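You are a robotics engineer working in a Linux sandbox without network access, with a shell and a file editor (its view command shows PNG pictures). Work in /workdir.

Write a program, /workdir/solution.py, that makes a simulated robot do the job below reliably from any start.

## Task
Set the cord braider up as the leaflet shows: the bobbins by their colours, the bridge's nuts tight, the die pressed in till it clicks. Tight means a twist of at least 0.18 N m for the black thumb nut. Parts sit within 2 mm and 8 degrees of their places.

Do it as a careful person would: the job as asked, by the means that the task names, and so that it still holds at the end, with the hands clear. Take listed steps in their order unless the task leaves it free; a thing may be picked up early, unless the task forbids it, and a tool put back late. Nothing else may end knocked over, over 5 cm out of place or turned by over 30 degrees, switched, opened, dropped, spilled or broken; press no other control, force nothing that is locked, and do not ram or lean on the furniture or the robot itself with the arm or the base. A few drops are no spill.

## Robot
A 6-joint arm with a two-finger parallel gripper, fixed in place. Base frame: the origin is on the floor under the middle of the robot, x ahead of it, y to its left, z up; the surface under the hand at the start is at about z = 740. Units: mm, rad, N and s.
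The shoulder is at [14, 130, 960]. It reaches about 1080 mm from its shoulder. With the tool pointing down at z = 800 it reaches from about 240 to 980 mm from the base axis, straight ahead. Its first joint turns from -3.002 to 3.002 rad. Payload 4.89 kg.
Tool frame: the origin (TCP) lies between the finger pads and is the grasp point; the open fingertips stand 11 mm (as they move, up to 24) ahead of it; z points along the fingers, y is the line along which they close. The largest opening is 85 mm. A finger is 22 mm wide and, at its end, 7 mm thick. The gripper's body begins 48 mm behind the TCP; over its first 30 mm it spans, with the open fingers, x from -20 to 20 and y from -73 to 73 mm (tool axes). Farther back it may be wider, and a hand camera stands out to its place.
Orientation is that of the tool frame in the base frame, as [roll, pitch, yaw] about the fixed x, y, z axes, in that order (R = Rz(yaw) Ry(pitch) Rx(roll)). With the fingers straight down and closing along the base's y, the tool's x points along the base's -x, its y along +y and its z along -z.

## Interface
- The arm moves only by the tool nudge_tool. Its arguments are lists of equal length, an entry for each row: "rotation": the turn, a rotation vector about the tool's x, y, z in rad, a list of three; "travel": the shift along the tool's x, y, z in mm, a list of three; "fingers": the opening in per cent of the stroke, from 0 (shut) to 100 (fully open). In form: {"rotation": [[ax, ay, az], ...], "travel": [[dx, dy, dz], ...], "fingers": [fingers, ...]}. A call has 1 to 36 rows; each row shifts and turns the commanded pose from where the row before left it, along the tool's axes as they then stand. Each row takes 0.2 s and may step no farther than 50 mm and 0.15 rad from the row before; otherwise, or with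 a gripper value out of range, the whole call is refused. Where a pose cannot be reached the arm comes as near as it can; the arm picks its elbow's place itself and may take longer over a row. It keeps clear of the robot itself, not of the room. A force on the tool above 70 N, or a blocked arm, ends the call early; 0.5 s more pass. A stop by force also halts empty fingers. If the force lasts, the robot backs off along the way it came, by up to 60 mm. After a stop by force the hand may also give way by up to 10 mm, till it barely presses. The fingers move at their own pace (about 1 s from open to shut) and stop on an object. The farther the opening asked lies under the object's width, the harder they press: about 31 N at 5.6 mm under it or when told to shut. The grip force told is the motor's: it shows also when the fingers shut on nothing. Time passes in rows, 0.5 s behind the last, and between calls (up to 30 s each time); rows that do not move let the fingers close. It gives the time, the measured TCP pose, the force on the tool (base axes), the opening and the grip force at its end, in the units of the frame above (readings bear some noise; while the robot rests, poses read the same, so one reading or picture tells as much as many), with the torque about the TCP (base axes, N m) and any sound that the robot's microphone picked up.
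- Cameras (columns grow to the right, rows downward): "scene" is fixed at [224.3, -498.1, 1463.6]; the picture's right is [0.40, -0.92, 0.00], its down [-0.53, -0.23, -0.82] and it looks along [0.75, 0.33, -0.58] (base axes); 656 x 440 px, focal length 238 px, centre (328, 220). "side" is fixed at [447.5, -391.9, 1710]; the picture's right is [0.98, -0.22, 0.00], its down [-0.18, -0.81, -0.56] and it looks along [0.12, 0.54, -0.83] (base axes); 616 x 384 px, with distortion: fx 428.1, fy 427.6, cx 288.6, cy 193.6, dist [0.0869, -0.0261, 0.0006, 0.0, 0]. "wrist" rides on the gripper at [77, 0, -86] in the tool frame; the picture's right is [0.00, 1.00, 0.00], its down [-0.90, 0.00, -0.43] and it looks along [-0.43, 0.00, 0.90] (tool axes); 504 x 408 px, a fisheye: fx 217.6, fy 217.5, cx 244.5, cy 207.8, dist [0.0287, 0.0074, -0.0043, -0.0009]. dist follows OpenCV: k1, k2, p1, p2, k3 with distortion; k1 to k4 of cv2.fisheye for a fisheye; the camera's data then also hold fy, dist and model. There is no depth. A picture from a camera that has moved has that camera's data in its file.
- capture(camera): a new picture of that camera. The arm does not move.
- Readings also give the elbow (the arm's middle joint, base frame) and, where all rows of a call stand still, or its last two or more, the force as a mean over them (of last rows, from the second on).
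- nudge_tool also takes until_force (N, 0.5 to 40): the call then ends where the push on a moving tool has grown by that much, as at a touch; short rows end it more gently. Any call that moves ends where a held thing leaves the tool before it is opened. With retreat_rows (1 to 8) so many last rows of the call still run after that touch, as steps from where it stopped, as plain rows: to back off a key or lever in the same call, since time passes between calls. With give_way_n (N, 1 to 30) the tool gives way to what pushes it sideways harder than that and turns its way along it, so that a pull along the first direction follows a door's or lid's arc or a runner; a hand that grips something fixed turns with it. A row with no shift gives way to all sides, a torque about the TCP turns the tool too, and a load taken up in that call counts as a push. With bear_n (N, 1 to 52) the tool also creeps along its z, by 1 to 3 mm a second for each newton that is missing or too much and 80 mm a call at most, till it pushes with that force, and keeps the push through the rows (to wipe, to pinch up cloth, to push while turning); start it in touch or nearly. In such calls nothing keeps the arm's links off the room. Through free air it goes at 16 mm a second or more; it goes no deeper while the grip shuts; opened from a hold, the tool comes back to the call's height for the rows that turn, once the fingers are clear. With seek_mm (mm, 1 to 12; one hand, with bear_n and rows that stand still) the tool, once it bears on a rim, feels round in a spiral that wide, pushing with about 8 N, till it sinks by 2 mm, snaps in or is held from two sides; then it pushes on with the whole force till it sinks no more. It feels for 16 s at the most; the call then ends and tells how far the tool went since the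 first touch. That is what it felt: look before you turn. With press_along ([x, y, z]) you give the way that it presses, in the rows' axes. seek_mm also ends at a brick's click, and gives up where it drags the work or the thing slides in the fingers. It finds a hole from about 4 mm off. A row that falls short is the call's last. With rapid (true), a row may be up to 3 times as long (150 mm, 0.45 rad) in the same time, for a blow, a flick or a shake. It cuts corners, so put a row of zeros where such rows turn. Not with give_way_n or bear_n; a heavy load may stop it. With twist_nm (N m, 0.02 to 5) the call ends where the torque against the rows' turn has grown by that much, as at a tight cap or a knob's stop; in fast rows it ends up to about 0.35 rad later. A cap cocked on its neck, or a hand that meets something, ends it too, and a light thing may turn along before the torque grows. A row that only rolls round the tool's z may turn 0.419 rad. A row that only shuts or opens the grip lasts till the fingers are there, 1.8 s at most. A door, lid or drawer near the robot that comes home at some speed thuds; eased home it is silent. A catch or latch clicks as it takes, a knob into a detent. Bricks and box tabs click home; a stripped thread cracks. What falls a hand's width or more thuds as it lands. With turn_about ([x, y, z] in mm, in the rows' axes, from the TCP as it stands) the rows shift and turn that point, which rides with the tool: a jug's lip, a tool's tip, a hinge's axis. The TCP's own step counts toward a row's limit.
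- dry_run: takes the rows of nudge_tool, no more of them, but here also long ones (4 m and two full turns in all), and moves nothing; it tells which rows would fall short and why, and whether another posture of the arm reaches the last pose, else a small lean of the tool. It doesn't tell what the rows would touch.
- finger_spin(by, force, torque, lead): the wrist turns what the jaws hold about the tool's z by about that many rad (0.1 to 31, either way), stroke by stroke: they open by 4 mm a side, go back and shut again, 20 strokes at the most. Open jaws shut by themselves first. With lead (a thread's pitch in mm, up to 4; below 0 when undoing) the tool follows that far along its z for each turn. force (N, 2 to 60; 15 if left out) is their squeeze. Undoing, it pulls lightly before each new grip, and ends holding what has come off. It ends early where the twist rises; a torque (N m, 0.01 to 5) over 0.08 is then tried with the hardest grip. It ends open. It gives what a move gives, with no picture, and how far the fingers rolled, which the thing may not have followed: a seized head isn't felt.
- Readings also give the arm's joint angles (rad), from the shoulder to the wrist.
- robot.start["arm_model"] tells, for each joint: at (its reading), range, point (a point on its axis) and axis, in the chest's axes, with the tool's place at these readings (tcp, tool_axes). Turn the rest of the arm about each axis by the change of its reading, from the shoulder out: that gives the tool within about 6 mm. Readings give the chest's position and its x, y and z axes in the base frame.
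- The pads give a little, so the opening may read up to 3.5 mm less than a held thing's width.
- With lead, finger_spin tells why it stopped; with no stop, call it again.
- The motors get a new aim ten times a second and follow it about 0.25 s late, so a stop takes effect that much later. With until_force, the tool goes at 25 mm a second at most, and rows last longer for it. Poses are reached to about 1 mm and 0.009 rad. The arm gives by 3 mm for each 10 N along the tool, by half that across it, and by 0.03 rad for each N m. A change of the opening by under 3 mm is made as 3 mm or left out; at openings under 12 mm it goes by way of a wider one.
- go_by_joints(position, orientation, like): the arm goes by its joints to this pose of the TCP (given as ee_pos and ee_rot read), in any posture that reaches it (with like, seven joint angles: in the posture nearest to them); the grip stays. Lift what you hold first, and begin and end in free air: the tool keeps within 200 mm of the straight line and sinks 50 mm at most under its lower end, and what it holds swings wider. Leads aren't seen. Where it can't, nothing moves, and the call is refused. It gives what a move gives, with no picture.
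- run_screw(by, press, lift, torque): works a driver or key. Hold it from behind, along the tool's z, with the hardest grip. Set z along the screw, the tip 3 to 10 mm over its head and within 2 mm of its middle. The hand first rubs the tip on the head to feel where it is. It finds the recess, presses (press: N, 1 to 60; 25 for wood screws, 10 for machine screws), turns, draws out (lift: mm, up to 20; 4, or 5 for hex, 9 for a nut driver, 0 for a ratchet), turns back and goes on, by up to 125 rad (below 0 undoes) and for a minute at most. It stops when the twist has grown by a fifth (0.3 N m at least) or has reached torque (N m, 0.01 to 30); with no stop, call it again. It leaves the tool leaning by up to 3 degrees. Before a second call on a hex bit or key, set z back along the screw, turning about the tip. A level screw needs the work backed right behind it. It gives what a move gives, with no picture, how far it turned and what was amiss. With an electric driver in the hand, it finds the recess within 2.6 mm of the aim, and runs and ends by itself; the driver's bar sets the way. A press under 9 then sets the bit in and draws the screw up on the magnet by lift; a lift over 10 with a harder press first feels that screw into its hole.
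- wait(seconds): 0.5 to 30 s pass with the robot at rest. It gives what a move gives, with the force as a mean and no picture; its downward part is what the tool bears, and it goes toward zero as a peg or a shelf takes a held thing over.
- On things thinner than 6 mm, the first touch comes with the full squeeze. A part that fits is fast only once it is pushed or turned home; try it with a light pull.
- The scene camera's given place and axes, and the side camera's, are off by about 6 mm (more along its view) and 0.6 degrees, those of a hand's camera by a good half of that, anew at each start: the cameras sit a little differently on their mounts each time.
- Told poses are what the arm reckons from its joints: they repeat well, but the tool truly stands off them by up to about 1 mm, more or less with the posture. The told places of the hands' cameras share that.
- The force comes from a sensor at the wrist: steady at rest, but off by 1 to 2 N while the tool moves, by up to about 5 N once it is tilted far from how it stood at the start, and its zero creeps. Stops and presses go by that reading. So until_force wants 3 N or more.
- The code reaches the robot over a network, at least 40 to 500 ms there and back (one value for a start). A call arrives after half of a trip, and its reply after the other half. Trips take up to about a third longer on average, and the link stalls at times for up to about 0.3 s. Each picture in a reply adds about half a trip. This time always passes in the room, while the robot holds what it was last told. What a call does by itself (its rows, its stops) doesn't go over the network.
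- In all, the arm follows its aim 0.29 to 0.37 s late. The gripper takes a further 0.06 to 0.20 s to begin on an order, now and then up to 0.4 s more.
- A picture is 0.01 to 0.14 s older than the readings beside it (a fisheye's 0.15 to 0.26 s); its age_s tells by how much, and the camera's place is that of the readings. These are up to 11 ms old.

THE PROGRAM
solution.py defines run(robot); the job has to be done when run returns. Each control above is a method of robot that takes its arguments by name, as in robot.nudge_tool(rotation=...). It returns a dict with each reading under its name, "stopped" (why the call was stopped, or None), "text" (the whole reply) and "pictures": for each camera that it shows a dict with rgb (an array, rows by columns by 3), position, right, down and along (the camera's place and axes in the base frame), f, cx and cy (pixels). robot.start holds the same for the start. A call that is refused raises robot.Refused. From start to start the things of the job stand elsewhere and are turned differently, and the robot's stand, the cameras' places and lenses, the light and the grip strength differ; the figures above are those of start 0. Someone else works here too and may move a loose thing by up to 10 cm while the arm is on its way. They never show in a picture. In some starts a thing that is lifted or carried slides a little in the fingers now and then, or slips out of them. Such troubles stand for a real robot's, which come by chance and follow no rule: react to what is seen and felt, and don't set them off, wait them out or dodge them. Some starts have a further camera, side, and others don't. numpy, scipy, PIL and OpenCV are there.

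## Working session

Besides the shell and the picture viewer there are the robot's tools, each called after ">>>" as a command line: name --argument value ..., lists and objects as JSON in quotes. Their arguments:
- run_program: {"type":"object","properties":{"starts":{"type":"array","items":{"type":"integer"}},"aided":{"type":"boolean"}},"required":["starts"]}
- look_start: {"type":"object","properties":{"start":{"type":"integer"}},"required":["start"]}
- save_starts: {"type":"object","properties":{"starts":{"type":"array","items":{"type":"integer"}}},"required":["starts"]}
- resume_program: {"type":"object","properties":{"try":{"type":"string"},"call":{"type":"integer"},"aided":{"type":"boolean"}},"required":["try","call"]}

Start 0 reads:
time_s: 0.0
ee_pos: [371.3, 251.5, 1121.2]
ee_rot: [3.142, 0.0, -3.141]
contact_force: [0.0, 0.0, 0.0]
ft_torque: [0.0, 0.0, 0.0]
gripper_width: 85.2
grip_force: 0.1
joint angles: [0.339, -0.274, 0.0, 1.859, 1.585, 1.571, 0.339]
elbow: [-51.0, -30.9, 1368.8]
chest position: [-0.0, 0.1, 960.0]
chest axes: [[1.0, 0.0, 0.0], [0.0, 1.0, 0.0], [0.0, 0.0, 1.0]]
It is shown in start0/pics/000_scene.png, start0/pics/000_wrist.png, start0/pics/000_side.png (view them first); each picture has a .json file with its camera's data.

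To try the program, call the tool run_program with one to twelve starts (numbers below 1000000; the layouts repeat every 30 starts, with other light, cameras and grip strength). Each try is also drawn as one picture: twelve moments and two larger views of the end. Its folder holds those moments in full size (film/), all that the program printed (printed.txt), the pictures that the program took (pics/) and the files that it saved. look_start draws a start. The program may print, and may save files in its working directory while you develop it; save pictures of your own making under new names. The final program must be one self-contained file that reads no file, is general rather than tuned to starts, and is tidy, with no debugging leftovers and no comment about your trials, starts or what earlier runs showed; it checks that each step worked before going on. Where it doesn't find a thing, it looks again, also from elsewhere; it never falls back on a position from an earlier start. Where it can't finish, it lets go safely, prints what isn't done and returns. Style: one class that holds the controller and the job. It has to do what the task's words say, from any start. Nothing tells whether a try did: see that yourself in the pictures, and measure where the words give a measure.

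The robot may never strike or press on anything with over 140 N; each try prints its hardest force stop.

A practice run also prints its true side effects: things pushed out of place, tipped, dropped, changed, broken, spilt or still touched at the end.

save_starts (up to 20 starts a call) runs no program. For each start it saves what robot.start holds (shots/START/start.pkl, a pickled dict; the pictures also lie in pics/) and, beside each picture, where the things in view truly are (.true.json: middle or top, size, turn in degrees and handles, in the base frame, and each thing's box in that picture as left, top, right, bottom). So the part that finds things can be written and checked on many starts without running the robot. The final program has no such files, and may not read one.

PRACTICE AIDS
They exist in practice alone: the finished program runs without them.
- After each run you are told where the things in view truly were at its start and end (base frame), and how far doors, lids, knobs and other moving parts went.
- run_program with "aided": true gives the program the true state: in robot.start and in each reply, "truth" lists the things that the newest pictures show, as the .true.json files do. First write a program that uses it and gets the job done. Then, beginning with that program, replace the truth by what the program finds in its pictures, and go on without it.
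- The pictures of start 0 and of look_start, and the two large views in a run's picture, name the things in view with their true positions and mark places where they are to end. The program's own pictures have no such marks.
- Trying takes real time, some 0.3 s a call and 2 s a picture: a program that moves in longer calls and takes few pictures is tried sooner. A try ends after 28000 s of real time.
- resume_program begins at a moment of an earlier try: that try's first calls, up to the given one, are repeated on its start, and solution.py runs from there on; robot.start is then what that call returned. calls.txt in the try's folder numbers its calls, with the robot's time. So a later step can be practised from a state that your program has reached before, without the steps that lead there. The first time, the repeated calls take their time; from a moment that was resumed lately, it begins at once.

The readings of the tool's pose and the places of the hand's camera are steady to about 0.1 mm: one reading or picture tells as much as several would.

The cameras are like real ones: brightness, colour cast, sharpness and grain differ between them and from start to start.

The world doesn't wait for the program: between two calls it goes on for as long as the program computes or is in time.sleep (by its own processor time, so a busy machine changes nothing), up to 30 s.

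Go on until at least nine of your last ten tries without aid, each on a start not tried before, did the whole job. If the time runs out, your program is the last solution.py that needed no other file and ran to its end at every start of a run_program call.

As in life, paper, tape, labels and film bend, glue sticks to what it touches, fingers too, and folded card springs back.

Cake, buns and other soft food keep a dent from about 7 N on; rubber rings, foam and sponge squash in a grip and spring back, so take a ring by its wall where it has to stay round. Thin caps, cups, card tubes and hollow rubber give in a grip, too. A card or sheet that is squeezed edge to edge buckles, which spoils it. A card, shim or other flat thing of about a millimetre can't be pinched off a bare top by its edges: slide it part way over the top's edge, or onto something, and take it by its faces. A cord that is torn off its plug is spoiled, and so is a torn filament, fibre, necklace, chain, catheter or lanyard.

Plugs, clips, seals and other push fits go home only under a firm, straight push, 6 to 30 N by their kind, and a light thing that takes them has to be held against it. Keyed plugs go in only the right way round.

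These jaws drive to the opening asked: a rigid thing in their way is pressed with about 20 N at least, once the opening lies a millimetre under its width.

```bash
cd /workdir; ls -laR . | head -50; nproc; free -g; python3 -c "import cv2, numpy, scipy; print(cv2.__version__, numpy.__version__, scipy.__version__)"; python3 --version
```

```text
.:
total 16
drwxr-xr-x  4 agent agent 4096 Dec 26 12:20 .
drwxr-xr-x 22 root  root  4096 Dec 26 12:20 ..
drwxr-xr-x  2 agent agent 4096 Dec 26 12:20 pics
drwxr-xr-x  3 agent agent 4096 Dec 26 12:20 start0

./pics:
total 8
drwxr-xr-x 2 agent agent 4096 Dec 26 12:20 .
drwxr-xr-x 4 agent agent 4096 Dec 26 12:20 ..

./start0:
total 12
drwxr-xr-x 3 agent agent 4096 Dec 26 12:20 .
drwxr-xr-x 4 agent agent 4096 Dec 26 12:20 ..
drwxr-xr-x 2 agent agent 4096 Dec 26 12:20 pics

./start0/pics:
total 1000
drwxr-xr-x 2 agent agent   4096 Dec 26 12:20 .
drwxr-xr-x 3 agent agent   4096 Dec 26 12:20 ..
-rw-r--r-- 1 agent agent    195 Jan  1  1970 000_scene.json
-rw-r--r-- 1 agent agent 433210 Jan  1  1970 000_scene.png
-rw-r--r-- 1 agent agent    271 Jan  1  1970 000_side.json
-rw-r--r-- 1 agent agent 312100 Jan  1  1970 000_side.png
-rw-r--r-- 1 agent agent    272 Jan  1  1970 000_wrist.json
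-rw-r--r-- 1 agent agent 249920 Jan  1  1970 000_wrist.png
2
               total        used        free      shared  buff/cache   available
Mem:               3           0           3           0           0           3
Swap:              0           0           0
4.12.0 2.3.5 1.16.1
Python 3.13.15
```

View /workdir/start0/pics/000_scene.png

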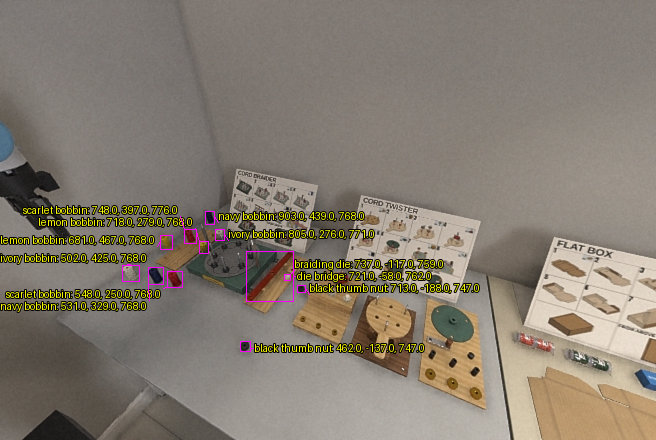

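View /workdir/start0/pics/000_wrist.png

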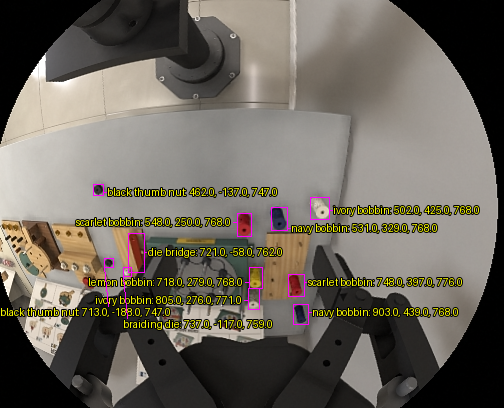

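View /workdir/start0/pics/000_side.png

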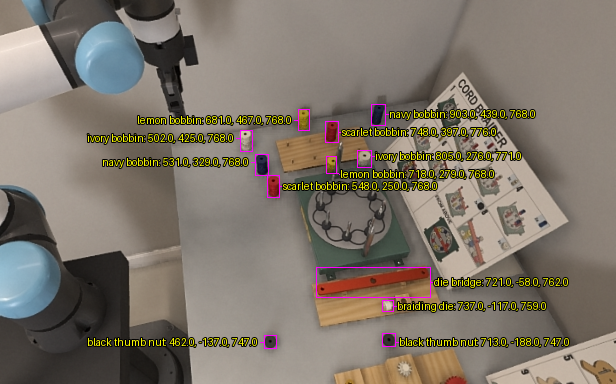

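>>> save_starts --starts '[0,1,2,3,4,5,6,7,8,9,10,11,12,13,14,15,16,17,18,19]'

```text
shots/0: start.pkl, pics/000_scene.true.json, pics/000_wrist.true.json, pics/000_side.true.json
shots/1: start.pkl, pics/000_scene.true.json, pics/000_wrist.true.json, pics/000_side.true.json
shots/2: start.pkl, pics/000_scene.true.json, pics/000_wrist.true.json, pics/000_side.true.json
shots/3: start.pkl, pics/000_scene.true.json, pics/000_wrist.true.json, pics/000_side.true.json
shots/4: start.pkl, pics/000_scene.true.json, pics/000_wrist.true.json, pics/000_side.true.json
shots/5: start.pkl, pics/000_scene.true.json, pics/000_wrist.true.json, pics/000_side.true.json
shots/6: start.pkl, pics/000_scene.true.json, pics/000_wrist.true.json, pics/000_side.true.json
shots/7: start.pkl, pics/000_scene.true.json, pics/000_wrist.true.json, pics/000_side.true.json
shots/8: start.pkl, pics/000_scene.true.json, pics/000_wrist.true.json, pics/000_side.true.json
shots/9: start.pkl, pics/000_scene.true.json, pics/000_wrist.true.json, pics/000_side.true.json
shots/10: start.pkl, pics/000_scene.true.json, pics/000_wrist.true.json, pics/000_side.true.json
shots/11: start.pkl, pics/000_scene.true.json, pics/000_wrist.true.json, pics/000_side.true.json
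shots/12: start.pkl, pics/000_scene.true.json, pics/000_wrist.true.json, pics/000_side.true.json
shots/13: start.pkl, pics/000_scene.true.json, pics/000_wrist.true.json, pics/000_side.true.json
shots/14: start.pkl, pics/000_scene.true.json, pics/000_wrist.true.json, pics/000_side.true.json
shots/15: start.pkl, pics/000_scene.true.json, pics/000_wrist.true.json, pics/000_side.true.json
shots/16: start.pkl, pics/000_scene.true.json, pics/000_wrist.true.json, pics/000_side.true.json
shots/17: start.pkl, pics/000_scene.true.json, pics/000_wrist.true.json, pics/000_side.true.json
shots/18: start.pkl, pics/000_scene.true.json, pics/000_wrist.true.json, pics/000_side.true.json
shots/19: start.pkl, pics/000_scene.true.json, pics/000_wrist.true.json, pics/000_side.true.json
```

```bash
cd /workdir; cat start0/pics/*.json; ls -R . | head -60
```

```text
{"position": [224.3, -498.1, 1463.6], "right": [0.3997, -0.9167, 0.0], "down": [-0.53, -0.2311, -0.8159], "along": [0.7479, 0.3261, -0.5782], "f": 237.8, "cx": 328.0, "cy": 220.0, "age_s": 0.056}{"position": [447.5, -391.9, 1710.0], "right": [0.9757, -0.2192, 0.0], "down": [-0.1818, -0.8094, -0.5585], "along": [0.1224, 0.5449, -0.8295], "f": 428.1, "cx": 288.6, "cy": 193.6, "fy": 427.6, "dist": [0.0869, -0.0261, 0.0006, 0.0, 0], "model": "radial", "age_s": 0.07}{"position": [294.3, 250.9, 1207.1], "right": [-0.0003, 1.0, -0.0005], "down": [0.9031, 0.0004, 0.4295], "along": [0.4295, -0.0004, -0.9031], "f": 217.6, "cx": 244.5, "cy": 207.8, "fy": 217.5, "dist": [0.0287, 0.0074, -0.0043, -0.0009], "model": "fisheye", "age_s": 0.186}.:
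pics
shots
start0

./pics:

./shots:
0
1
10
11
12
13
14
15
16
17
18
19
2
3
4
5
6
7
8
9

./shots/0:
pics
start.pkl

./shots/0/pics:
000_scene.json
000_scene.png
000_scene.true.json
000_side.json
000_side.png
000_side.true.json
000_wrist.json
000_wrist.png
000_wrist.true.json

./shots/1:
pics
start.pkl

./shots/1/pics:
000_scene.json
000_scene.png
000_scene.true.json
000_side.json
000_side.png
000_side.true.json
000_wrist.json
000_wrist.png
000_wrist.true.json

./shots/10:
```

```bash
cd /workdir; python3 -c "
import json,pickle
for s in [0,1]:
  for c in ['side']:
    d=json.load(open(f'shots/{s}/pics/000_{c}.true.json'))
    print(json.dumps(d) if not isinstance(d,list) else '\n'.join(json.dumps(x) for x in d))
d=pickle.load(open('shots/0/start.pkl','rb'))
for k,v in d.items():
    if k!='pictures': print(k,v)
"
```

```text
{"time_s": 0.0, "things": [{"name": "scarlet bobbin", "centre": [548.0, 250.0, 768.0], "size": [30.0, 30.0, 56.0], "yaw": -18.0, "tilt": 0, "foot_top_z": [740.0, 796.0], "box": [267, 175, 279, 197]}, {"name": "ivory bobbin", "centre": [502.0, 425.0, 768.0], "size": [30.0, 30.0, 56.0], "yaw": -148.0, "tilt": 0, "foot_top_z": [740.0, 796.0], "box": [240, 130, 252, 151]}, {"name": "navy bobbin", "centre": [903.0, 439.0, 768.0], "size": [30.0, 30.0, 56.0], "yaw": 10.0, "tilt": 0, "foot_top_z": [740.0, 796.0], "box": [371, 104, 385, 125]}, {"name": "lemon bobbin", "centre": [718.0, 279.0, 768.0], "size": [30.0, 30.0, 56.0], "yaw": -92.0, "tilt": 0, "foot_top_z": [740.0, 796.0], "box": [326, 156, 336, 173]}, {"name": "ivory bobbin", "centre": [805.0, 276.0, 771.0], "size": [30.0, 30.0, 56.0], "yaw": -166.0, "tilt": 0, "foot_top_z": [743.0, 799.0], "box": [357, 150, 371, 167]}, {"name": "scarlet bobbin", "centre": [748.0, 397.0, 776.0], "size": [30.0, 30.0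, 56.0], "yaw": -90.0, "tilt": 0, "foot_top_z": [748.0, 804.0], "box": [325, 121, 338, 142]}, {"name": "lemon bobbin", "centre": [681.0, 467.0, 768.0], "size": [30.0, 30.0, 56.0], "yaw": 76.0, "tilt": 0, "foot_top_z": [740.0, 796.0], "box": [298, 109, 309, 130]}, {"name": "navy bobbin", "centre": [531.0, 329.0, 768.0], "size": [30.0, 30.0, 56.0], "yaw": 101.0, "tilt": 0, "foot_top_z": [740.0, 796.0], "box": [255, 154, 268, 175]}, {"name": "die bridge", "centre": [721.0, -58.0, 762.0], "size": [264.0, 24.0, 8.0], "yaw": -3.0, "tilt": 0, "foot_top_z": [758.0, 766.0], "box": [316, 267, 430, 297]}, {"name": "black thumb nut", "centre": [462.0, -137.0, 747.0], "size": [26.0, 26.0, 14.0], "yaw": 93.0, "tilt": 0, "foot_top_z": [740.0, 754.0], "box": [264, 335, 276, 348]}, {"name": "black thumb nut", "centre": [713.0, -188.0, 747.0], "size": [26.0, 26.0, 14.0], "yaw": 122.0, "tilt": 0, "foot_top_z": [740.0, 754.0], "box": [382, 333, 395, 346]}, {"name": "braiding die", "centre": [737.0, -117.0, 759.0], "size": [22.0, 22.0, 18.0], "yaw": -86.0, "tilt": 90, "foot_top_z": [744.0, 774.0], "box": [382, 300, 393, 311]}]}
{"time_s": 0.0, "things": [{"name": "scarlet bobbin", "centre": [252.0, 707.0, 776.0], "size": [30.0, 30.0, 56.0], "yaw": -45.0, "tilt": 0, "foot_top_z": [748.0, 804.0], "box": [264, 182, 278, 209]}, {"name": "ivory bobbin", "centre": [64.0, 642.0, 768.0], "size": [30.0, 30.0, 56.0], "yaw": -87.0, "tilt": 0, "foot_top_z": [740.0, 796.0], "box": [174, 189, 190, 216]}, {"name": "navy bobbin", "centre": [291.0, 912.0, 755.0], "size": [30.0, 30.0, 56.0], "yaw": 28.0, "tilt": 90, "foot_top_z": [733.0, 776.0], "box": [298, 153, 315, 173]}, {"name": "lemon bobbin", "centre": [334.0, 728.0, 771.0], "size": [30.0, 30.0, 56.0], "yaw": -150.0, "tilt": 21, "foot_top_z": [739.0, 804.0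], "box": [299, 184, 317, 204]}, {"name": "ivory bobbin", "centre": [343.0, 799.0, 776.0], "size": [30.0, 30.0, 56.0], "yaw": -45.0, "tilt": 0, "foot_top_z": [748.0, 804.0], "box": [312, 167, 325, 194]}, {"name": "scarlet bobbin", "centre": [225.0, 857.0, 768.0], "size": [30.0, 30.0, 56.0], "yaw": -16.0, "tilt": 0, "foot_top_z": [740.0, 796.0], "box": [270, 153, 283, 178]}, {"name": "lemon bobbin", "centre": [223.0, 759.0, 776.0], "size": [30.0, 30.0, 56.0], "yaw": -24.0, "tilt": 0, "foot_top_z": [748.0, 804.0], "box": [258, 169, 271, 196]}, {"name": "navy bobbin", "centre": [178.0, 586.0, 768.0], "size": [30.0, 30.0, 56.0], "yaw": -174.0, "tilt": 0, "foot_top_z": [740.0, 796.0], "box": [214, 209, 230, 239]}, {"name": "die bridge", "centre": [559.0, 462.0, 762.0], "size": [264.0, 24.0, 8.0], "yaw": 43.0, "tilt": 0, "foot_top_z": [758.0, 766.0], "box": [335, 270, 459, 331]}, {"name": "black thumb nut", "centre": [364.0, 316.0, 747.0], "size": [26.0, 26.0, 14.0], "yaw": 161.0, "tilt": 0, "foot_top_z": [740.0, 754.0], "box": [264, 336, 280, 353]}, {"name": "black thumb nut", "centre": [579.0, 367.0, 751.0], "size": [26.0, 26.0, 14.0], "yaw": 111.0, "tilt": 48, "foot_top_z": [735.0, 768.0], "box": [400, 337, 417, 354]}, {"name": "braiding die", "centre": [682.0, 421.0, 749.0], "size": [22.0, 22.0, 18.0], "yaw": 43.0, "tilt": 0, "foot_top_z": [740.0, 758.0], "box": [465, 326, 480, 341]}, {"name": "bobbin board", "centre": [252.0, 753.0, 751.0], "size": [116.0, 255.0, 22.0], "yaw": -45.0, "tilt": 0, "foot_top_z": [740.0, 762.0], "box": [217, 172, 334, 226]}]}
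stopped None
text time_s: 0.0
ee_pos: [371.3, 251.5, 1121.2]
ee_rot: [3.142, 0.0, -3.141]
contact_force: [0.0, 0.0, 0.0]
ft_torque: [0.0, 0.0, 0.0]
gripper_width: 85.2
grip_force: 0.1
joint angles: [0.339, -0.274, 0.0, 1.859, 1.585, 1.571, 0.339]
elbow: [-51.0, -30.9, 1368.8]
chest position: [-0.0, 0.1, 960.0]
chest axes: [[1.0, 0.0, 0.0], [0.0, 1.0, 0.0], [0.0, 0.0, 1.0]]
time_s 0.0
ee_pos [371.3, 251.5, 1121.2]
ee_rot [3.142, 0.0, -3.141]
contact_force [0.0, 0.0, 0.0]
ft_torque [0.0, 0.0, 0.0]
gripper_width 85.2
grip_force 0.1
joint angles [0.339, -0.274, 0.0, 1.859, 1.585, 1.571, 0.339]
elbow [-51.0, -30.9, 1368.8]
chest position [-0.0, 0.1, 960.0]
chest axes [[1.0, 0.0, 0.0], [0.0, 1.0, 0.0], [0.0, 0.0, 1.0]]
arm_model {'at': [0.33807, -0.27349, 0.0, 1.85912, 1.58528, 1.57045, 0.33859], 'range': [[-2.96706, 2.96706], [-1.65806, 1.95477], [0.0, 0.0], [0.03491, 2.86234], [-1.15192, 4.76475], [-2.96706, 2.96706], [-3.05433, 3.05433]], 'point': [[60.0, 0.0, 0.0], [14.2, 130.2, 0.0], [14.2, 130.2, 0.0], [-50.6, -31.5, 409.2], [319.2, 98.5, 403.4], [277.0, 218.3, 403.4], [371.3, 251.5, 303.4]], 'axis': [[0.0, 0.0, 1.0], [-0.3316, 0.9434, 0.0], [0.0, 0.0, 0.0], [-0.3316, 0.9434, 0.0], [0.3316, -0.9434, 0.0], [-0.9434, -0.3316, 0.0004], [-0.0005, 0.0002, -1.0]], 'slides': [False, False, False, False, False, False, False], 'tcp': [371.3, 251.5, 161.3], 'tool_axes': [[-1.0, 0.0005, 0.0005], [0.0005, 1.0, 0.0002], [-0.0005, 0.0002, -1.0]]}
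```

>>> save_starts --starts '[20,21,22,23,24,25,26,27,28,29]'

```text
shots/20: start.pkl, pics/000_scene.true.json, pics/000_wrist.true.json, pics/000_side.true.json
shots/21: start.pkl, pics/000_scene.true.json, pics/000_wrist.true.json, pics/000_side.true.json
shots/22: start.pkl, pics/000_scene.true.json, pics/000_wrist.true.json, pics/000_side.true.json
shots/23: start.pkl, pics/000_scene.true.json, pics/000_wrist.true.json, pics/000_side.true.json
shots/24: start.pkl, pics/000_scene.true.json, pics/000_wrist.true.json, pics/000_side.true.json
shots/25: start.pkl, pics/000_scene.true.json, pics/000_wrist.true.json, pics/000_side.true.json
shots/26: start.pkl, pics/000_scene.true.json, pics/000_wrist.true.json, pics/000_side.true.json
shots/27: start.pkl, pics/000_scene.true.json, pics/000_wrist.true.json, pics/000_side.true.json
shots/28: start.pkl, pics/000_scene.true.json, pics/000_wrist.true.json, pics/000_side.true.json
shots/29: start.pkl, pics/000_scene.true.json, pics/000_wrist.true.json, pics/000_side.true.json
```

```bash
cd /workdir; python3 -c "
import json,pickle,glob
for s in range(30):
  seen={}
  for f in glob.glob(f'shots/{s}/pics/*.true.json'):
    for t in json.load(open(f))['things']:
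      seen[(t['name'],tuple(t['centre']))]=t
  d=pickle.load(open(f'shots/{s}/start.pkl','rb'))
  print('==',s,d['ee_pos'],d['ee_rot'],list(d['pictures']),d['chest position'],[ (k,v['rgb'].shape[:2],v['f']) for k,v in d['pictures'].items()])
  print('  ','; '.join(f\"{t['name'].replace(' bobbin','').replace('black thumb ','').replace('braiding ','')} {[int(x) for x in t['centre']]} y{t['yaw']:.0f}\"+(f\" T{t['tilt']}\" if t['tilt'] else '') for k,t in sorted(seen.items())))
"
```

```text
== 0 [371.3, 251.5, 1121.2] [3.142, 0.0, -3.141] ['scene', 'wrist', 'side'] [-0.0, 0.1, 960.0] [('scene', (440, 656), 237.8), ('wrist', (408, 504), 217.6), ('side', (384, 616), 428.1)]
   nut [462, -137, 747] y93; nut [713, -188, 747] y122; die [737, -117, 759] y-86 T90; die bridge [721, -58, 762] y-3; ivory [502, 425, 768] y-148; ivory [805, 276, 771] y-166; lemon [681, 467, 768] y76; lemon [718, 279, 768] y-92; navy [531, 329, 768] y101; navy [903, 439, 768] y10; scarlet [548, 250, 768] y-18; scarlet [748, 397, 776] y-90
== 1 [169.2, 557.5, 1123.2] [-3.142, 0.0, 3.142] ['scene', 'wrist', 'side'] [-0.1, -0.2, 959.9] [('scene', (440, 656), 263.3), ('wrist', (408, 504), 217.6), ('side', (384, 616), 523.4)]
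   nut [364, 316, 747] y161; nut [579, 367, 751] y111 T48; bobbin board [252, 753, 751] y-45; die [682, 421, 749] y43; die bridge [559, 462, 762] y43; ivory [64, 642, 768] y-87; ivory [343, 799, 776] y-45; lemon [223, 759, 776] y-24; lemon [334, 728, 771] y-150 T21; navy [178, 586, 768] y-174; navy [291, 912, 755] y28 T90; scarlet [225, 857, 768] y-16; scarlet [252, 707, 776] y-45
== 2 [466.8, 85.4, 1153.1] [-3.14, 0.002, -3.142] ['scene', 'wrist', 'side'] [0.1, 0.2, 960.0] [('scene', (440, 656), 251.5), ('wrist', (408, 504), 217.6), ('side', (384, 616), 446.6)]
   nut [277, -526, 747] y150; nut [433, -648, 751] y179 T45; die [550, -803, 749] y129; die bridge [530, -627, 762] y-45; ivory [788, -227, 776] y-135; ivory [899, -428, 776] y132; lemon [835, -364, 776] y-135; lemon [876, -228, 755] y-36 T90; navy [631, -204, 768] y-133; navy [988, -446, 768] y-75; scarlet [787, -393, 768] y-99; scarlet [923, -282, 755] y-49 T90
== 3 [360.6, 475.0, 1152.5] [-3.142, 0.0, -3.141] ['scene', 'wrist', 'side'] [-0.1, 0.0, 960.1] [('scene', (440, 656), 256.8), ('wrist', (408, 504), 217.6), ('side', (384, 616), 530.0)]
   nut [388, 355, 747] y-139; nut [595, 334, 747] y66; die [668, 448, 750] y-6 T50; die bridge [591, 495, 762] y45; ivory [133, 664, 768] y67; ivory [406, 813, 771] y-90 T18; lemon [238, 799, 776] y-45; lemon [329, 800, 776] y-45; navy [245, 642, 755] y-163 T90; navy [365, 894, 776] y110; scarlet [183, 823, 768] y-81; scarlet [316, 715, 768] y-66
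== 4 [520.2, 271.4, 1058.9] [3.141, 0.0, 3.141] ['scene', 'wrist', 'side'] [-0.1, -0.0, 959.9] [('scene', (440, 656), 282.2), ('wrist', (408, 504), 217.6), ('side', (384, 616), 393.8)]
   nut [480, 324, 755] y-44; nut [569, 328, 747] y58; die [699, 430, 749] y-109; brass bush [571, 211, 754] y-45; brass bush [610, 172, 754] y-45; die bridge [510, 435, 762] y46; ivory [90, 586, 768] y-61; ivory [300, 787, 776] y97; lemon [169, 713, 776] y45; lemon [237, 627, 768] y-119; navy [179, 521, 768] y171; navy [229, 808, 776] y136; pinion spindle [649, 288, 775] y-45; pinion spindle [688, 250, 775] y-45; scarlet [181, 780, 776] y-41; scarlet [216, 691, 776] y-127
== 5 [224.8, 497.8, 1086.3] [3.141, 0.0, 3.142] ['scene', 'wrist', 'side'] [-0.0, 0.0, 959.9] [('scene', (440, 656), 326.9), ('wrist', (408, 504), 217.6), ('side', (384, 616), 530.0)]
   nut [368, 263, 755] y148; nut [427, 309, 752] y127 T51; die [495, 475, 757] y-36; bridge board [419, 397, 749] y-35; die bridge [397, 412, 762] y55; ivory [-10, 682, 768] y132; ivory [232, 867, 776] y-70; lemon [-11, 781, 768] y148; lemon [134, 810, 776] y152; navy [78, 455, 768] y30; navy [188, 891, 776] y-45; scarlet [44, 824, 755] y-135 T90; scarlet [76, 703, 776] y-176
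== 6 [367.7, 336.1, 1106.0] [-3.141, 0.0, 3.142] ['scene', 'wrist', 'side'] [0.0, -0.0, 960.1] [('scene', (440, 656), 270.1), ('wrist', (408, 504), 217.6), ('side', (384, 616), 424.4)]
   nut [562, -17, 755] y-37; nut [632, -46, 751] y40 T43; die [703, -60, 751] y7 T90; die bridge [619, 37, 762] y5; ivory [632, 555, 768] y-3; ivory [836, 385, 768] y-84; lemon [702, 490, 776] y100; lemon [790, 440, 776] y-96; navy [631, 385, 771] y-142 T42; navy [810, 551, 768] y-150; scarlet [584, 344, 768] y-139; scarlet [713, 550, 768] y168
== 7 [181.4, 439.5, 1146.9] [-3.142, 0.0, -3.142] ['scene', 'wrist', 'side'] [0.2, 0.1, 960.1] [('scene', (440, 656), 228.7), ('wrist', (408, 504), 217.6), ('side', (384, 616), 530.0)]
   nut [586, 265, 755] y30; nut [662, 349, 755] y-17; die [726, 357, 749] y130; die bridge [626, 389, 762] y45; ivory [116, 609, 768] y97; ivory [441, 699, 770] y36 T12; lemon [203, 719, 768] y-70; lemon [378, 639, 770] y-158 T46; navy [164, 518, 768] y67; navy [324, 832, 768] y-166; scarlet [266, 776, 768] y115; scarlet [287, 675, 776] y76
== 8 [557.1, 58.5, 1141.5] [-3.14, 0.002, 3.138] ['scene', 'wrist', 'side'] [-0.1, 0.1, 960.0] [('scene', (440, 656), 259.8), ('wrist', (408, 504), 217.6), ('side', (384, 616), 530.0)]
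   nut [606, -118, 750] y38 T40; nut [736, -98, 755] y170; die [841, -110, 749] y-177; die bridge [747, -26, 762] y5; ivory [566, 433, 768] y-27; ivory [883, 327, 768] y-144; lemon [806, 326, 768] y-94; lemon [833, 506, 768] y-12; navy [616, 247, 768] y-64; navy [1006, 479, 768] y96; scarlet [733, 383, 776] y-90; scarlet [813, 433, 776] y120
== 9 [344.2, 442.6, 1134.1] [-3.141, 0.0, -3.142] ['scene', 'wrist', 'side'] [0.1, 0.0, 960.0] [('scene', (440, 656), 319.8), ('wrist', (408, 504), 217.6), ('side', (384, 616), 500.5)]
   nut [743, -71, 755] y-69; nut [814, -121, 747] y54; die [944, -123, 749] y91; die bridge [818, -18, 762] y0; ivory [690, 441, 776] y-112; ivory [955, 425, 755] y-87 T90; lemon [758, 480, 776] y-89; lemon [878, 329, 770] y-54 T7; navy [655, 169, 768] y-123; navy [972, 475, 768] y69; scarlet [760, 416, 776] y-89; scarlet [844, 499, 776] y9
== 10 [555.6, -74.4, 1088.7] [-3.142, 0.0, -3.141] ['scene', 'wrist', 'side'] [-0.1, 0.1, 960.2] [('scene', (440, 656), 325.6), ('wrist', (408, 504), 217.6), ('side', (384, 616), 383.6)]
   nut [520, -147, 751] y-77 T47; nut [616, -145, 755] y31; die [845, -181, 749] y143; brass bush [603, -310, 754] y-90; brass bush [603, -255, 754] y-90; bridge board [664, -102, 749] y-87; die bridge [663, -75, 762] y3; ivory [483, 357, 768] y40; ivory [835, 281, 768] y132; lemon [711, 402, 776] y-69; lemon [755, 276, 768] y-99; navy [556, 366, 768] y136; navy [814, 462, 772] y44 T25; pinion spindle [713, -255, 775] y-90; scarlet [662, 346, 776] y21; scarlet [763, 419, 776] y-88
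== 11 [1.6, 474.5, 1121.8] [3.14, -0.001, -3.14] ['scene', 'wrist', 'side'] [0.1, 0.0, 960.1] [('scene', (440, 656), 317.8), ('wrist', (408, 504), 217.6), ('side', (384, 616), 512.9)]
   nut [418, 319, 747] y54; nut [641, 357, 755] y65; die [716, 458, 760] y-44; die bridge [636, 457, 762] y46; ivory [144, 563, 768] y84; ivory [435, 771, 770] y-155 T8; lemon [226, 819, 768] y-29; lemon [345, 809, 776] y-163; navy [189, 614, 768] y-144; navy [380, 933, 768] y-51; scarlet [274, 712, 776] y122; scarlet [279, 860, 768] y47
== 12 [-137.4, 453.5, 1152.9] [3.142, 0.0, -3.141] ['scene', 'wrist', 'side'] [0.0, 0.0, 960.1] [('scene', (440, 656), 219.8), ('wrist', (408, 504), 217.6), ('side', (384, 616), 530.0)]
   nut [448, 315, 747] y-76; nut [549, 355, 755] y-105; die [671, 451, 750] y74 T50; die bridge [556, 460, 762] y45; ivory [85, 593, 768] y180; ivory [404, 798, 755] y71 T90; lemon [108, 770, 768] y88; lemon [319, 718, 771] y-136 T37; navy [186, 436, 768] y28; navy [262, 843, 776] y96; scarlet [191, 836, 755] y48 T90; scarlet [237, 691, 776] y-140
== 13 [341.9, 274.8, 1154.2] [-3.142, 0.0, -3.141] ['scene', 'wrist', 'side'] [0.1, -0.1, 960.0] [('scene', (440, 656), 265.6), ('wrist', (408, 504), 217.6), ('side', (384, 616), 500.7)]
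   nut [486, 70, 747] y-50; nut [621, -96, 751] y-70 T42; die [812, -42, 749] y87; die bridge [653, -8, 762] y7; ivory [634, 506, 776] y55; ivory [841, 374, 768] y103; lemon [704, 495, 776] y0; lemon [736, 382, 771] y108 T37; navy [563, 324, 768] y100; navy [896, 491, 768] y-58; scarlet [683, 433, 776] y-90; scarlet [695, 549, 768] y48
== 14 [447.4, -394.0, 1145.2] [3.141, 0.0, -3.142] ['scene', 'wrist', 'side'] [0.2, 0.0, 959.7] [('scene', (440, 656), 248.3), ('wrist', (408, 504), 217.6), ('side', (384, 616), 444.5)]
   nut [295, -632, 747] y-134; nut [333, -561, 755] y149; die [426, -735, 749] y-85; die bridge [459, -627, 762] y-45; ivory [576, -195, 768] y-175; ivory [790, -478, 768] y28; lemon [689, -159, 768] y-148; lemon [715, -392, 768] y-39; navy [458, -309, 768] y-161; navy [849, -405, 776] y19; scarlet [718, -318, 776] y-135; scarlet [804, -243, 768] y-44
== 15 [431.4, 179.2, 1110.3] [-3.141, 0.002, 3.141] ['scene', 'wrist', 'side'] [-0.0, -0.0, 960.1] [('scene', (440, 656), 281.7), ('wrist', (408, 504), 217.6), ('side', (384, 616), 530.0)]
   nut [478, 400, 755] y51; nut [544, 427, 755] y24; die [598, 452, 760] y-63; brass bush [571, 281, 754] y-45; brass bush [610, 243, 754] y-45; die bridge [522, 476, 762] y27; ivory [115, 633, 768] y72; ivory [271, 947, 768] y-52; lemon [158, 888, 768] y-26; lemon [286, 825, 776] y53; navy [213, 921, 755] y45 T90; navy [245, 514, 768] y16; pinion spindle [649, 359, 775] y-45; pinion spindle [688, 320, 775] y-45; scarlet [212, 754, 776] y-45; scarlet [213, 845, 776] y-45
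== 16 [418.3, 223.6, 1115.9] [3.141, -0.002, 3.142] ['scene', 'wrist', 'side'] [0.1, -0.0, 960.2] [('scene', (440, 656), 252.0), ('wrist', (408, 504), 217.6), ('side', (384, 616), 530.0)]
   nut [632, -247, 747] y-147; nut [638, -169, 755] y63; die [784, -186, 749] y-100 T5; die bridge [676, -114, 762] y7; ivory [646, 338, 776] y2; ivory [901, 167, 768] y55; lemon [772, 290, 776] y16; lemon [832, 243, 755] y178 T90; navy [527, 128, 768] y92; navy [866, 360, 776] y-92; scarlet [623, 105, 768] y-65; scarlet [795, 388, 776] y-12
== 17 [-72.8, 510.7, 1071.3] [3.141, 0.0, 3.14] ['scene', 'wrist', 'side'] [0.1, -0.1, 960.0] [('scene', (440, 656), 267.4), ('wrist', (408, 504), 217.6), ('side', (384, 616), 487.2)]
   nut [446, 441, 747] y3; nut [619, 404, 751] y-37 T44; die [708, 469, 749] y116; die bridge [591, 495, 762] y45; ivory [194, 783, 776] y63; ivory [397, 836, 776] y39; lemon [207, 859, 768] y-150; lemon [367, 760, 768] y4; navy [205, 717, 776] y74; navy [354, 906, 776] y153; scarlet [256, 896, 755] y-128 T90; scarlet [301, 783, 776] y-143
== 18 [415.5, 343.2, 1157.4] [3.142, 0.0, -3.142] ['scene', 'wrist', 'side'] [0.1, 0.0, 960.0] [('scene', (440, 656), 235.7), ('wrist', (408, 504), 217.6), ('side', (384, 616), 403.5)]
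   nut [419, 313, 747] y3; nut [591, 432, 755] y161; die [707, 496, 751] y53 T90; die bridge [551, 463, 762] y52; ivory [104, 672, 755] y138 T90; ivory [344, 836, 776] y-94; lemon [202, 764, 776] y-45; lemon [340, 729, 768] y-118; navy [274, 470, 768] y77; navy [340, 974, 768] y-30; scarlet [248, 810, 776] y-45; scarlet [275, 682, 771] y5 T19
== 19 [300.6, 367.0, 1056.0] [3.142, 0.0, 3.141] ['scene', 'wrist', 'side'] [-0.1, 0.0, 960.0] [('scene', (440, 656), 316.0), ('wrist', (408, 504), 217.6), ('side', (384, 616), 464.6)]
   nut [597, -172, 747] y141; nut [818, -241, 747] y5; die [902, -228, 749] y-127; die bridge [818, -118, 762] y0; ivory [742, 381, 776] y-175; ivory [980, 311, 755] y-92 T90; lemon [796, 418, 766] y171 T62; lemon [960, 248, 755] y-43 T90; navy [751, 228, 770] y164 T9; navy [1013, 369, 768] y-57; scarlet [816, 249, 755] y3 T90; scarlet [846, 368, 776] y-92
== 20 [442.2, 400.1, 1140.0] [-3.142, -0.002, 3.141] ['scene', 'wrist', 'side'] [-0.1, 0.0, 960.2] [('scene', (440, 656), 297.9), ('wrist', (408, 504), 217.6), ('side', (384, 616), 530.0)]
   nut [474, 29, 747] y66; nut [739, -13, 747] y-170; die [778, 32, 760] y-90; die bridge [722, 88, 762] y0; ivory [479, 460, 768] y-167; ivory [829, 432, 771] y72 T36; lemon [635, 615, 768] y86; lemon [743, 463, 776] y153; navy [539, 346, 768] y19; navy [831, 564, 776] y12; scarlet [674, 466, 776] y8; scarlet [739, 596, 768] y57
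== 21 [552.5, 91.8, 1155.1] [3.141, -0.002, -3.142] ['scene', 'wrist', 'side'] [-0.0, 0.1, 959.9] [('scene', (440, 656), 254.8), ('wrist', (408, 504), 217.6), ('side', (384, 616), 477.1)]
   nut [500, -86, 747] y-149; nut [673, -132, 755] y32; die [862, -159, 749] y36; die bridge [718, -68, 762] y0; ivory [621, 420, 776] y-60; ivory [792, 281, 770] y134 T10; lemon [683, 397, 776] y-90; lemon [746, 358, 776] y2; navy [598, 322, 776] y-86; navy [922, 369, 768] y-81; scarlet [701, 452, 768] y-18; scarlet [730, 286, 768] y-51
== 22 [103.2, 441.2, 1156.0] [-3.141, 0.0, -3.141] ['scene', 'wrist', 'side'] [-0.2, -0.3, 959.9] [('scene', (440, 656), 303.3), ('wrist', (408, 504), 217.6), ('side', (384, 616), 468.0)]
   nut [646, 337, 749] y-63 T15; nut [758, 418, 747] y33; die [803, 518, 750] y-113 T50; die bridge [662, 492, 762] y51; ivory [288, 752, 776] y44; ivory [474, 858, 776] y92; lemon [247, 814, 768] y64; lemon [400, 800, 776] y-45; navy [267, 543, 768] y50; navy [368, 972, 768] y-94; scarlet [354, 754, 776] y-45; scarlet [380, 858, 776] y-122
== 23 [560.4, -0.3, 1108.5] [-3.141, 0.0, 3.141] ['scene', 'wrist', 'side'] [-0.0, 0.0, 960.2] [('scene', (440, 656), 283.5), ('wrist', (408, 504), 217.6), ('side', (384, 616), 530.0)]
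   nut [517, -173, 750] y157 T40; nut [611, -163, 755] y132; die [768, -222, 749] y-8; bridge board [668, -135, 749] y-93; die bridge [669, -108, 762] y-3; ivory [593, 356, 776] y49; ivory [794, 217, 768] y102; lemon [682, 408, 768] y-61; lemon [730, 291, 776] y112; navy [476, 153, 768] y159; navy [761, 401, 755] y0 T90; scarlet [649, 271, 776] y-59; scarlet [698, 347, 776] y-90
== 24 [373.2, 282.3, 1129.7] [-3.142, 0.0, -3.141] ['scene', 'wrist', 'side'] [0.1, 0.1, 959.9] [('scene', (440, 656), 262.0), ('wrist', (408, 504), 217.6), ('side', (384, 616), 443.1)]
   nut [458, 350, 747] y-124; nut [594, 492, 747] y-178; die [668, 541, 749] y-29; brass bush [571, 352, 754] y-45; die bridge [520, 566, 762] y45; ivory [27, 717, 768] y-86; ivory [318, 929, 776] y170; lemon [144, 871, 776] y120; lemon [232, 874, 776] y98; navy [224, 678, 768] y137; navy [238, 952, 776] y-10; scarlet [192, 914, 776] y43; scarlet [258, 608, 768] y25
== 25 [-55.8, 460.4, 1165.7] [3.142, 0.0, -3.142] ['scene', 'wrist', 'side'] [0.1, 0.1, 960.1] [('scene', (440, 656), 219.8), ('wrist', (408, 504), 217.6), ('side', (384, 616), 530.0)]
   nut [580, 249, 747] y-39; nut [640, 301, 747] y-6; die [726, 368, 749] y24; die bridge [582, 407, 762] y44; ivory [157, 620, 755] y133 T90; ivory [390, 802, 776] y-20; lemon [229, 743, 776] y-45; lemon [339, 750, 776] y103; navy [281, 504, 768] y105; navy [302, 844, 776] y-97; scarlet [260, 649, 776] y156; scarlet [275, 789, 776] y-45
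== 26 [472.0, 257.4, 1063.0] [-3.141, 0.0, 3.142] ['scene', 'wrist', 'side'] [0.0, 0.1, 960.0] [('scene', (440, 656), 244.4), ('wrist', (408, 504), 217.6), ('side', (384, 616), 530.0)]
   nut [565, -123, 747] y-131; nut [685, -174, 747] y-11; bobbin board [715, 365, 751] y-90; die [844, -96, 757] y-56; die bridge [724, -60, 762] y2; ivory [584, 477, 768] y12; ivory [819, 279, 770] y-15 T9; lemon [717, 461, 768] y-122; lemon [748, 333, 776] y-90; navy [512, 310, 768] y39; navy [798, 460, 755] y-177 T90; scarlet [651, 291, 772] y-45 T25; scarlet [748, 397, 776] y-90
== 27 [355.4, 433.5, 1143.9] [-3.141, 0.0, -3.141] ['scene', 'wrist', 'side'] [0.0, -0.2, 960.2] [('scene', (440, 656), 227.8), ('wrist', (408, 504), 217.6), ('side', (384, 616), 528.2)]
   nut [258, 279, 747] y-50; nut [521, 398, 747] y-142; die [558, 428, 749] y-65; brass bush [501, 281, 754] y-45; bridge board [469, 476, 749] y-45; die bridge [450, 495, 762] y45; ivory [-2, 782, 755] y74 T90; ivory [351, 776, 768] y-29; lemon [52, 820, 768] y-156; lemon [199, 779, 776] y-86; navy [48, 636, 768] y49; navy [245, 939, 755] y-37 T90; pinion spindle [578, 359, 775] y-45; scarlet [141, 754, 776] y-45; scarlet [142, 865, 776] y-22
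== 28 [560.4, 12.5, 1102.6] [-3.141, 0.0, -3.141] ['scene', 'wrist', 'side'] [-0.1, 0.1, 960.0] [('scene', (440, 656), 252.8), ('wrist', (408, 504), 217.6), ('side', (384, 616), 444.1)]
   nut [697, -104, 749] y93 T15; nut [828, -118, 747] y140; die [900, -107, 749] y-40; brass bush [703, -205, 754] y-90; bridge board [818, -45, 749] y-90; die bridge [818, -18, 762] y0; ivory [601, 433, 768] y-49; ivory [928, 338, 771] y-135 T18; lemon [764, 441, 776] y124; lemon [859, 326, 768] y-75; navy [612, 278, 768] y90; navy [1051, 364, 768] y-166; scarlet [671, 247, 768] y-124; scarlet [989, 479, 768] y20
== 29 [358.9, 315.6, 1089.9] [-3.141, 0.0, -3.141] ['scene', 'wrist', 'side'] [-0.1, -0.0, 960.2] [('scene', (440, 656), 253.7), ('wrist', (408, 504), 217.6), ('side', (384, 616), 388.3)]
   nut [384, 346, 755] y133; nut [532, 400, 747] y113; die [610, 475, 749] y0; brass bush [501, 281, 754] y-45; brass bush [540, 243, 754] y-45; bridge board [455, 455, 749] y-47; die bridge [437, 475, 762] y43; ivory [-20, 729, 768] y111; ivory [313, 814, 768] y-28; lemon [72, 837, 776] y51; lemon [179, 822, 776] y-50; navy [72, 646, 768] y12; navy [224, 882, 776] y179; pinion spindle [578, 359, 775] y-45; scarlet [138, 871, 776] y-50; scarlet [194, 732, 768] y125
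```

```bash
cd /workdir; mkdir -p v; python3 -c "
import cv2,numpy as np
ims=[cv2.imread(f'shots/{s}/pics/000_side.png') for s in [1,2,5,19]]
m=np.vstack([np.hstack(ims[:2]),np.hstack(ims[2:])])
cv2.imwrite('v/a.png',cv2.resize(m,None,fx=1.5,fy=1.5,interpolation=cv2.INTER_CUBIC))
"
```

```text
(no output)
```

View /workdir/v/a.png

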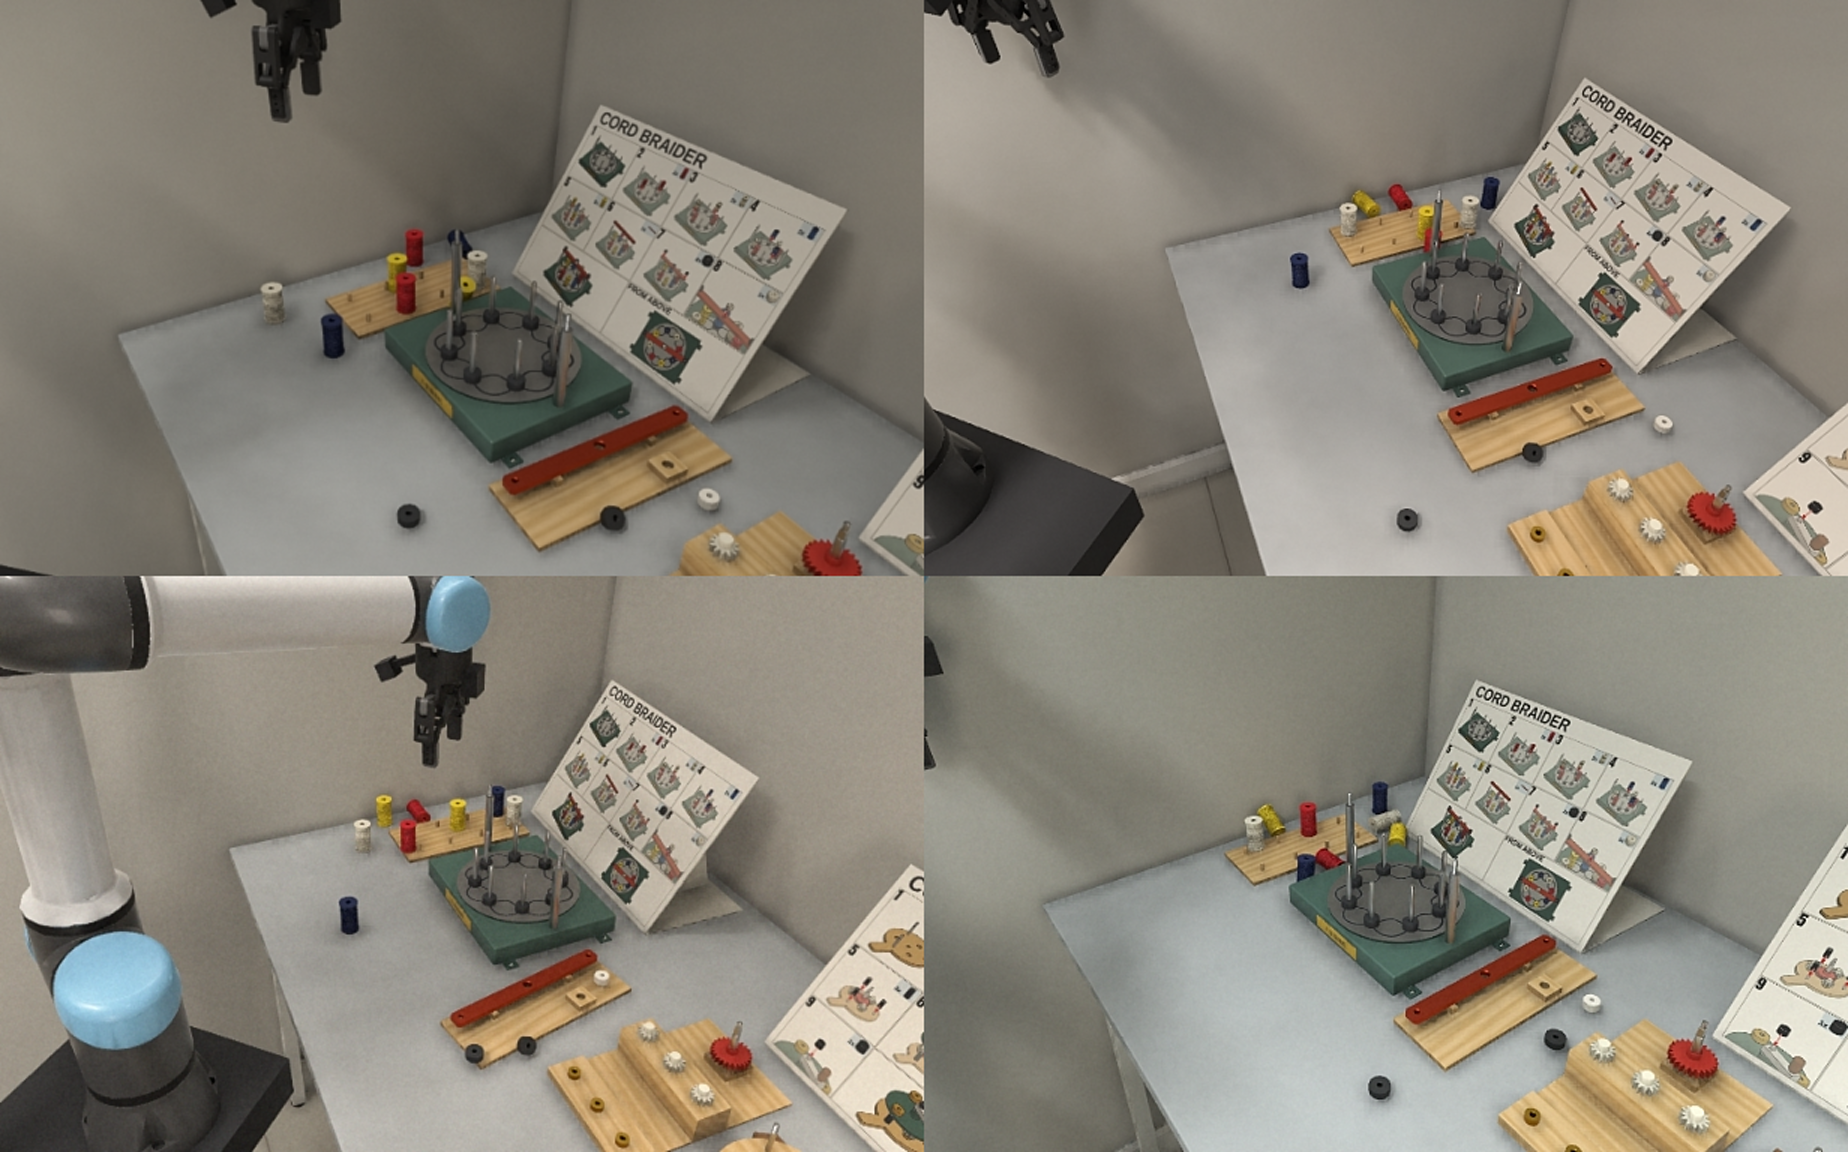

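>>> look_start --start 1

```text
time_s: 0.0
ee_pos: [169.2, 557.5, 1123.2]
ee_rot: [-3.142, 0.0, 3.142]
contact_force: [0.0, 0.0, 0.0]
ft_torque: [0.0, 0.0, 0.0]
gripper_width: 85.2
grip_force: 0.1
joint angles: [1.14, 0.143, 0.0, 1.468, 1.611, 1.571, 1.14]
elbow: [79.0, 58.1, 1381.0]
chest position: [-0.1, -0.2, 959.9]
chest axes: [[1.0, 0.0, 0.0], [0.0, 1.0, 0.0], [0.0, 0.0, 1.0]]
pictures: runs/003_start1/pics/000_scene.png, runs/003_start1/pics/000_wrist.png, runs/003_start1/pics/000_side.png
```

```bash
cd /workdir; cat > lib.py <<'EOF'
import numpy as np, cv2, math, pickle
from scipy.spatial.transform import Rotation as Rot
def Rrpy(r): return Rot.from_euler('xyz', r).as_matrix()
def Rz(a): return Rot.from_rotvec([0,0,a]).as_matrix()
def Ry(a): return Rot.from_rotvec([0,a,0]).as_matrix()
def Rx(a): return Rot.from_rotvec([a,0,0]).as_matrix()
DOWN=np.diag([-1.,1,-1])
class Arm:
    def __init__(s, robot):
        s.r=robot; s.upd(robot.start); s.f=100; s.log=[]
    def upd(s, o):
        s.o=o; s.p=np.array(o['ee_pos'],float); s.R=Rrpy(o['ee_rot']); return o
    def rows(s, p, R, p0=None, R0=None, step=45, ast=0.14):
        p0=s.p if p0 is None else p0; R0=s.R if R0 is None else R0
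        d=np.asarray(p,float)-p0; w=Rot.from_matrix(R0.T@R).as_rotvec()
        n=max(1,int(math.ceil(max(np.linalg.norm(d)/step,np.linalg.norm(w)/ast))))
        rot=[];tr=[];Rc=R0
        for i in range(n):
            tr.append((Rc.T@d/n).tolist()); rot.append((w/n).tolist()); Rc=Rc@Rot.from_rotvec(w/n).as_matrix()
        return rot,tr
    def go(s,p,R=None,f=None,step=45,**kw):
        R=s.R if R is None else R
        if f is not None: s.f=f
        rot,tr=s.rows(p,R,step=step)
        for i in range(0,len(rot),36):
            o=s.upd(s.r.nudge_tool(rotation=rot[i:i+36],travel=tr[i:i+36],fingers=[s.f]*len(rot[i:i+36]),**kw))
            if o['stopped']: break
        print('go',np.round(p,1),'->',s.p,'F',o['contact_force'],'w',o['gripper_width'],'t',o['time_s'],'stop',o['stopped'],list(o.get('pictures',{})))
        return o
    def cap(s,c='wrist'):
        o=s.r.capture(camera=c); s.log.append(o); return o['pictures'][c]
    def lookat(s,target,dist,yaw,elev):
        # camera looks at target from dist, along yaw, pitched elev below horizon
        R=Rz(yaw)@Ry(-(math.pi/2-elev-math.atan2(.4295,.9031)))@DOWN
        al=R@np.array([-.4295,0,.9031])
        c=np.asarray(target)-dist*al
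        return c-R@np.array([77,0,-86.]),R
EOF
cat > main.py <<'EOF'
def run(robot):
    a=Arm(robot)
    o=a.go([600,130,1050],DOWN); print(o['text'])
    a.cap()
    p,R=a.lookat([960,130,870],300,0,math.radians(40)); print(p)
    a.go(p,R); a.cap()
    o=a.r.capture(camera='side'); print(o['text']); print({k:v for k,v in o['pictures']['side'].items() if k!='rgb'})
    p,R=a.lookat([730,130,790],280,0,math.radians(80)); print(p)
    a.go(p,R); a.cap()
    pickle.dump(a.log,open('log.pkl','wb'))
EOF
cat lib.py main.py > solution.py
```

```text
(no output)
```

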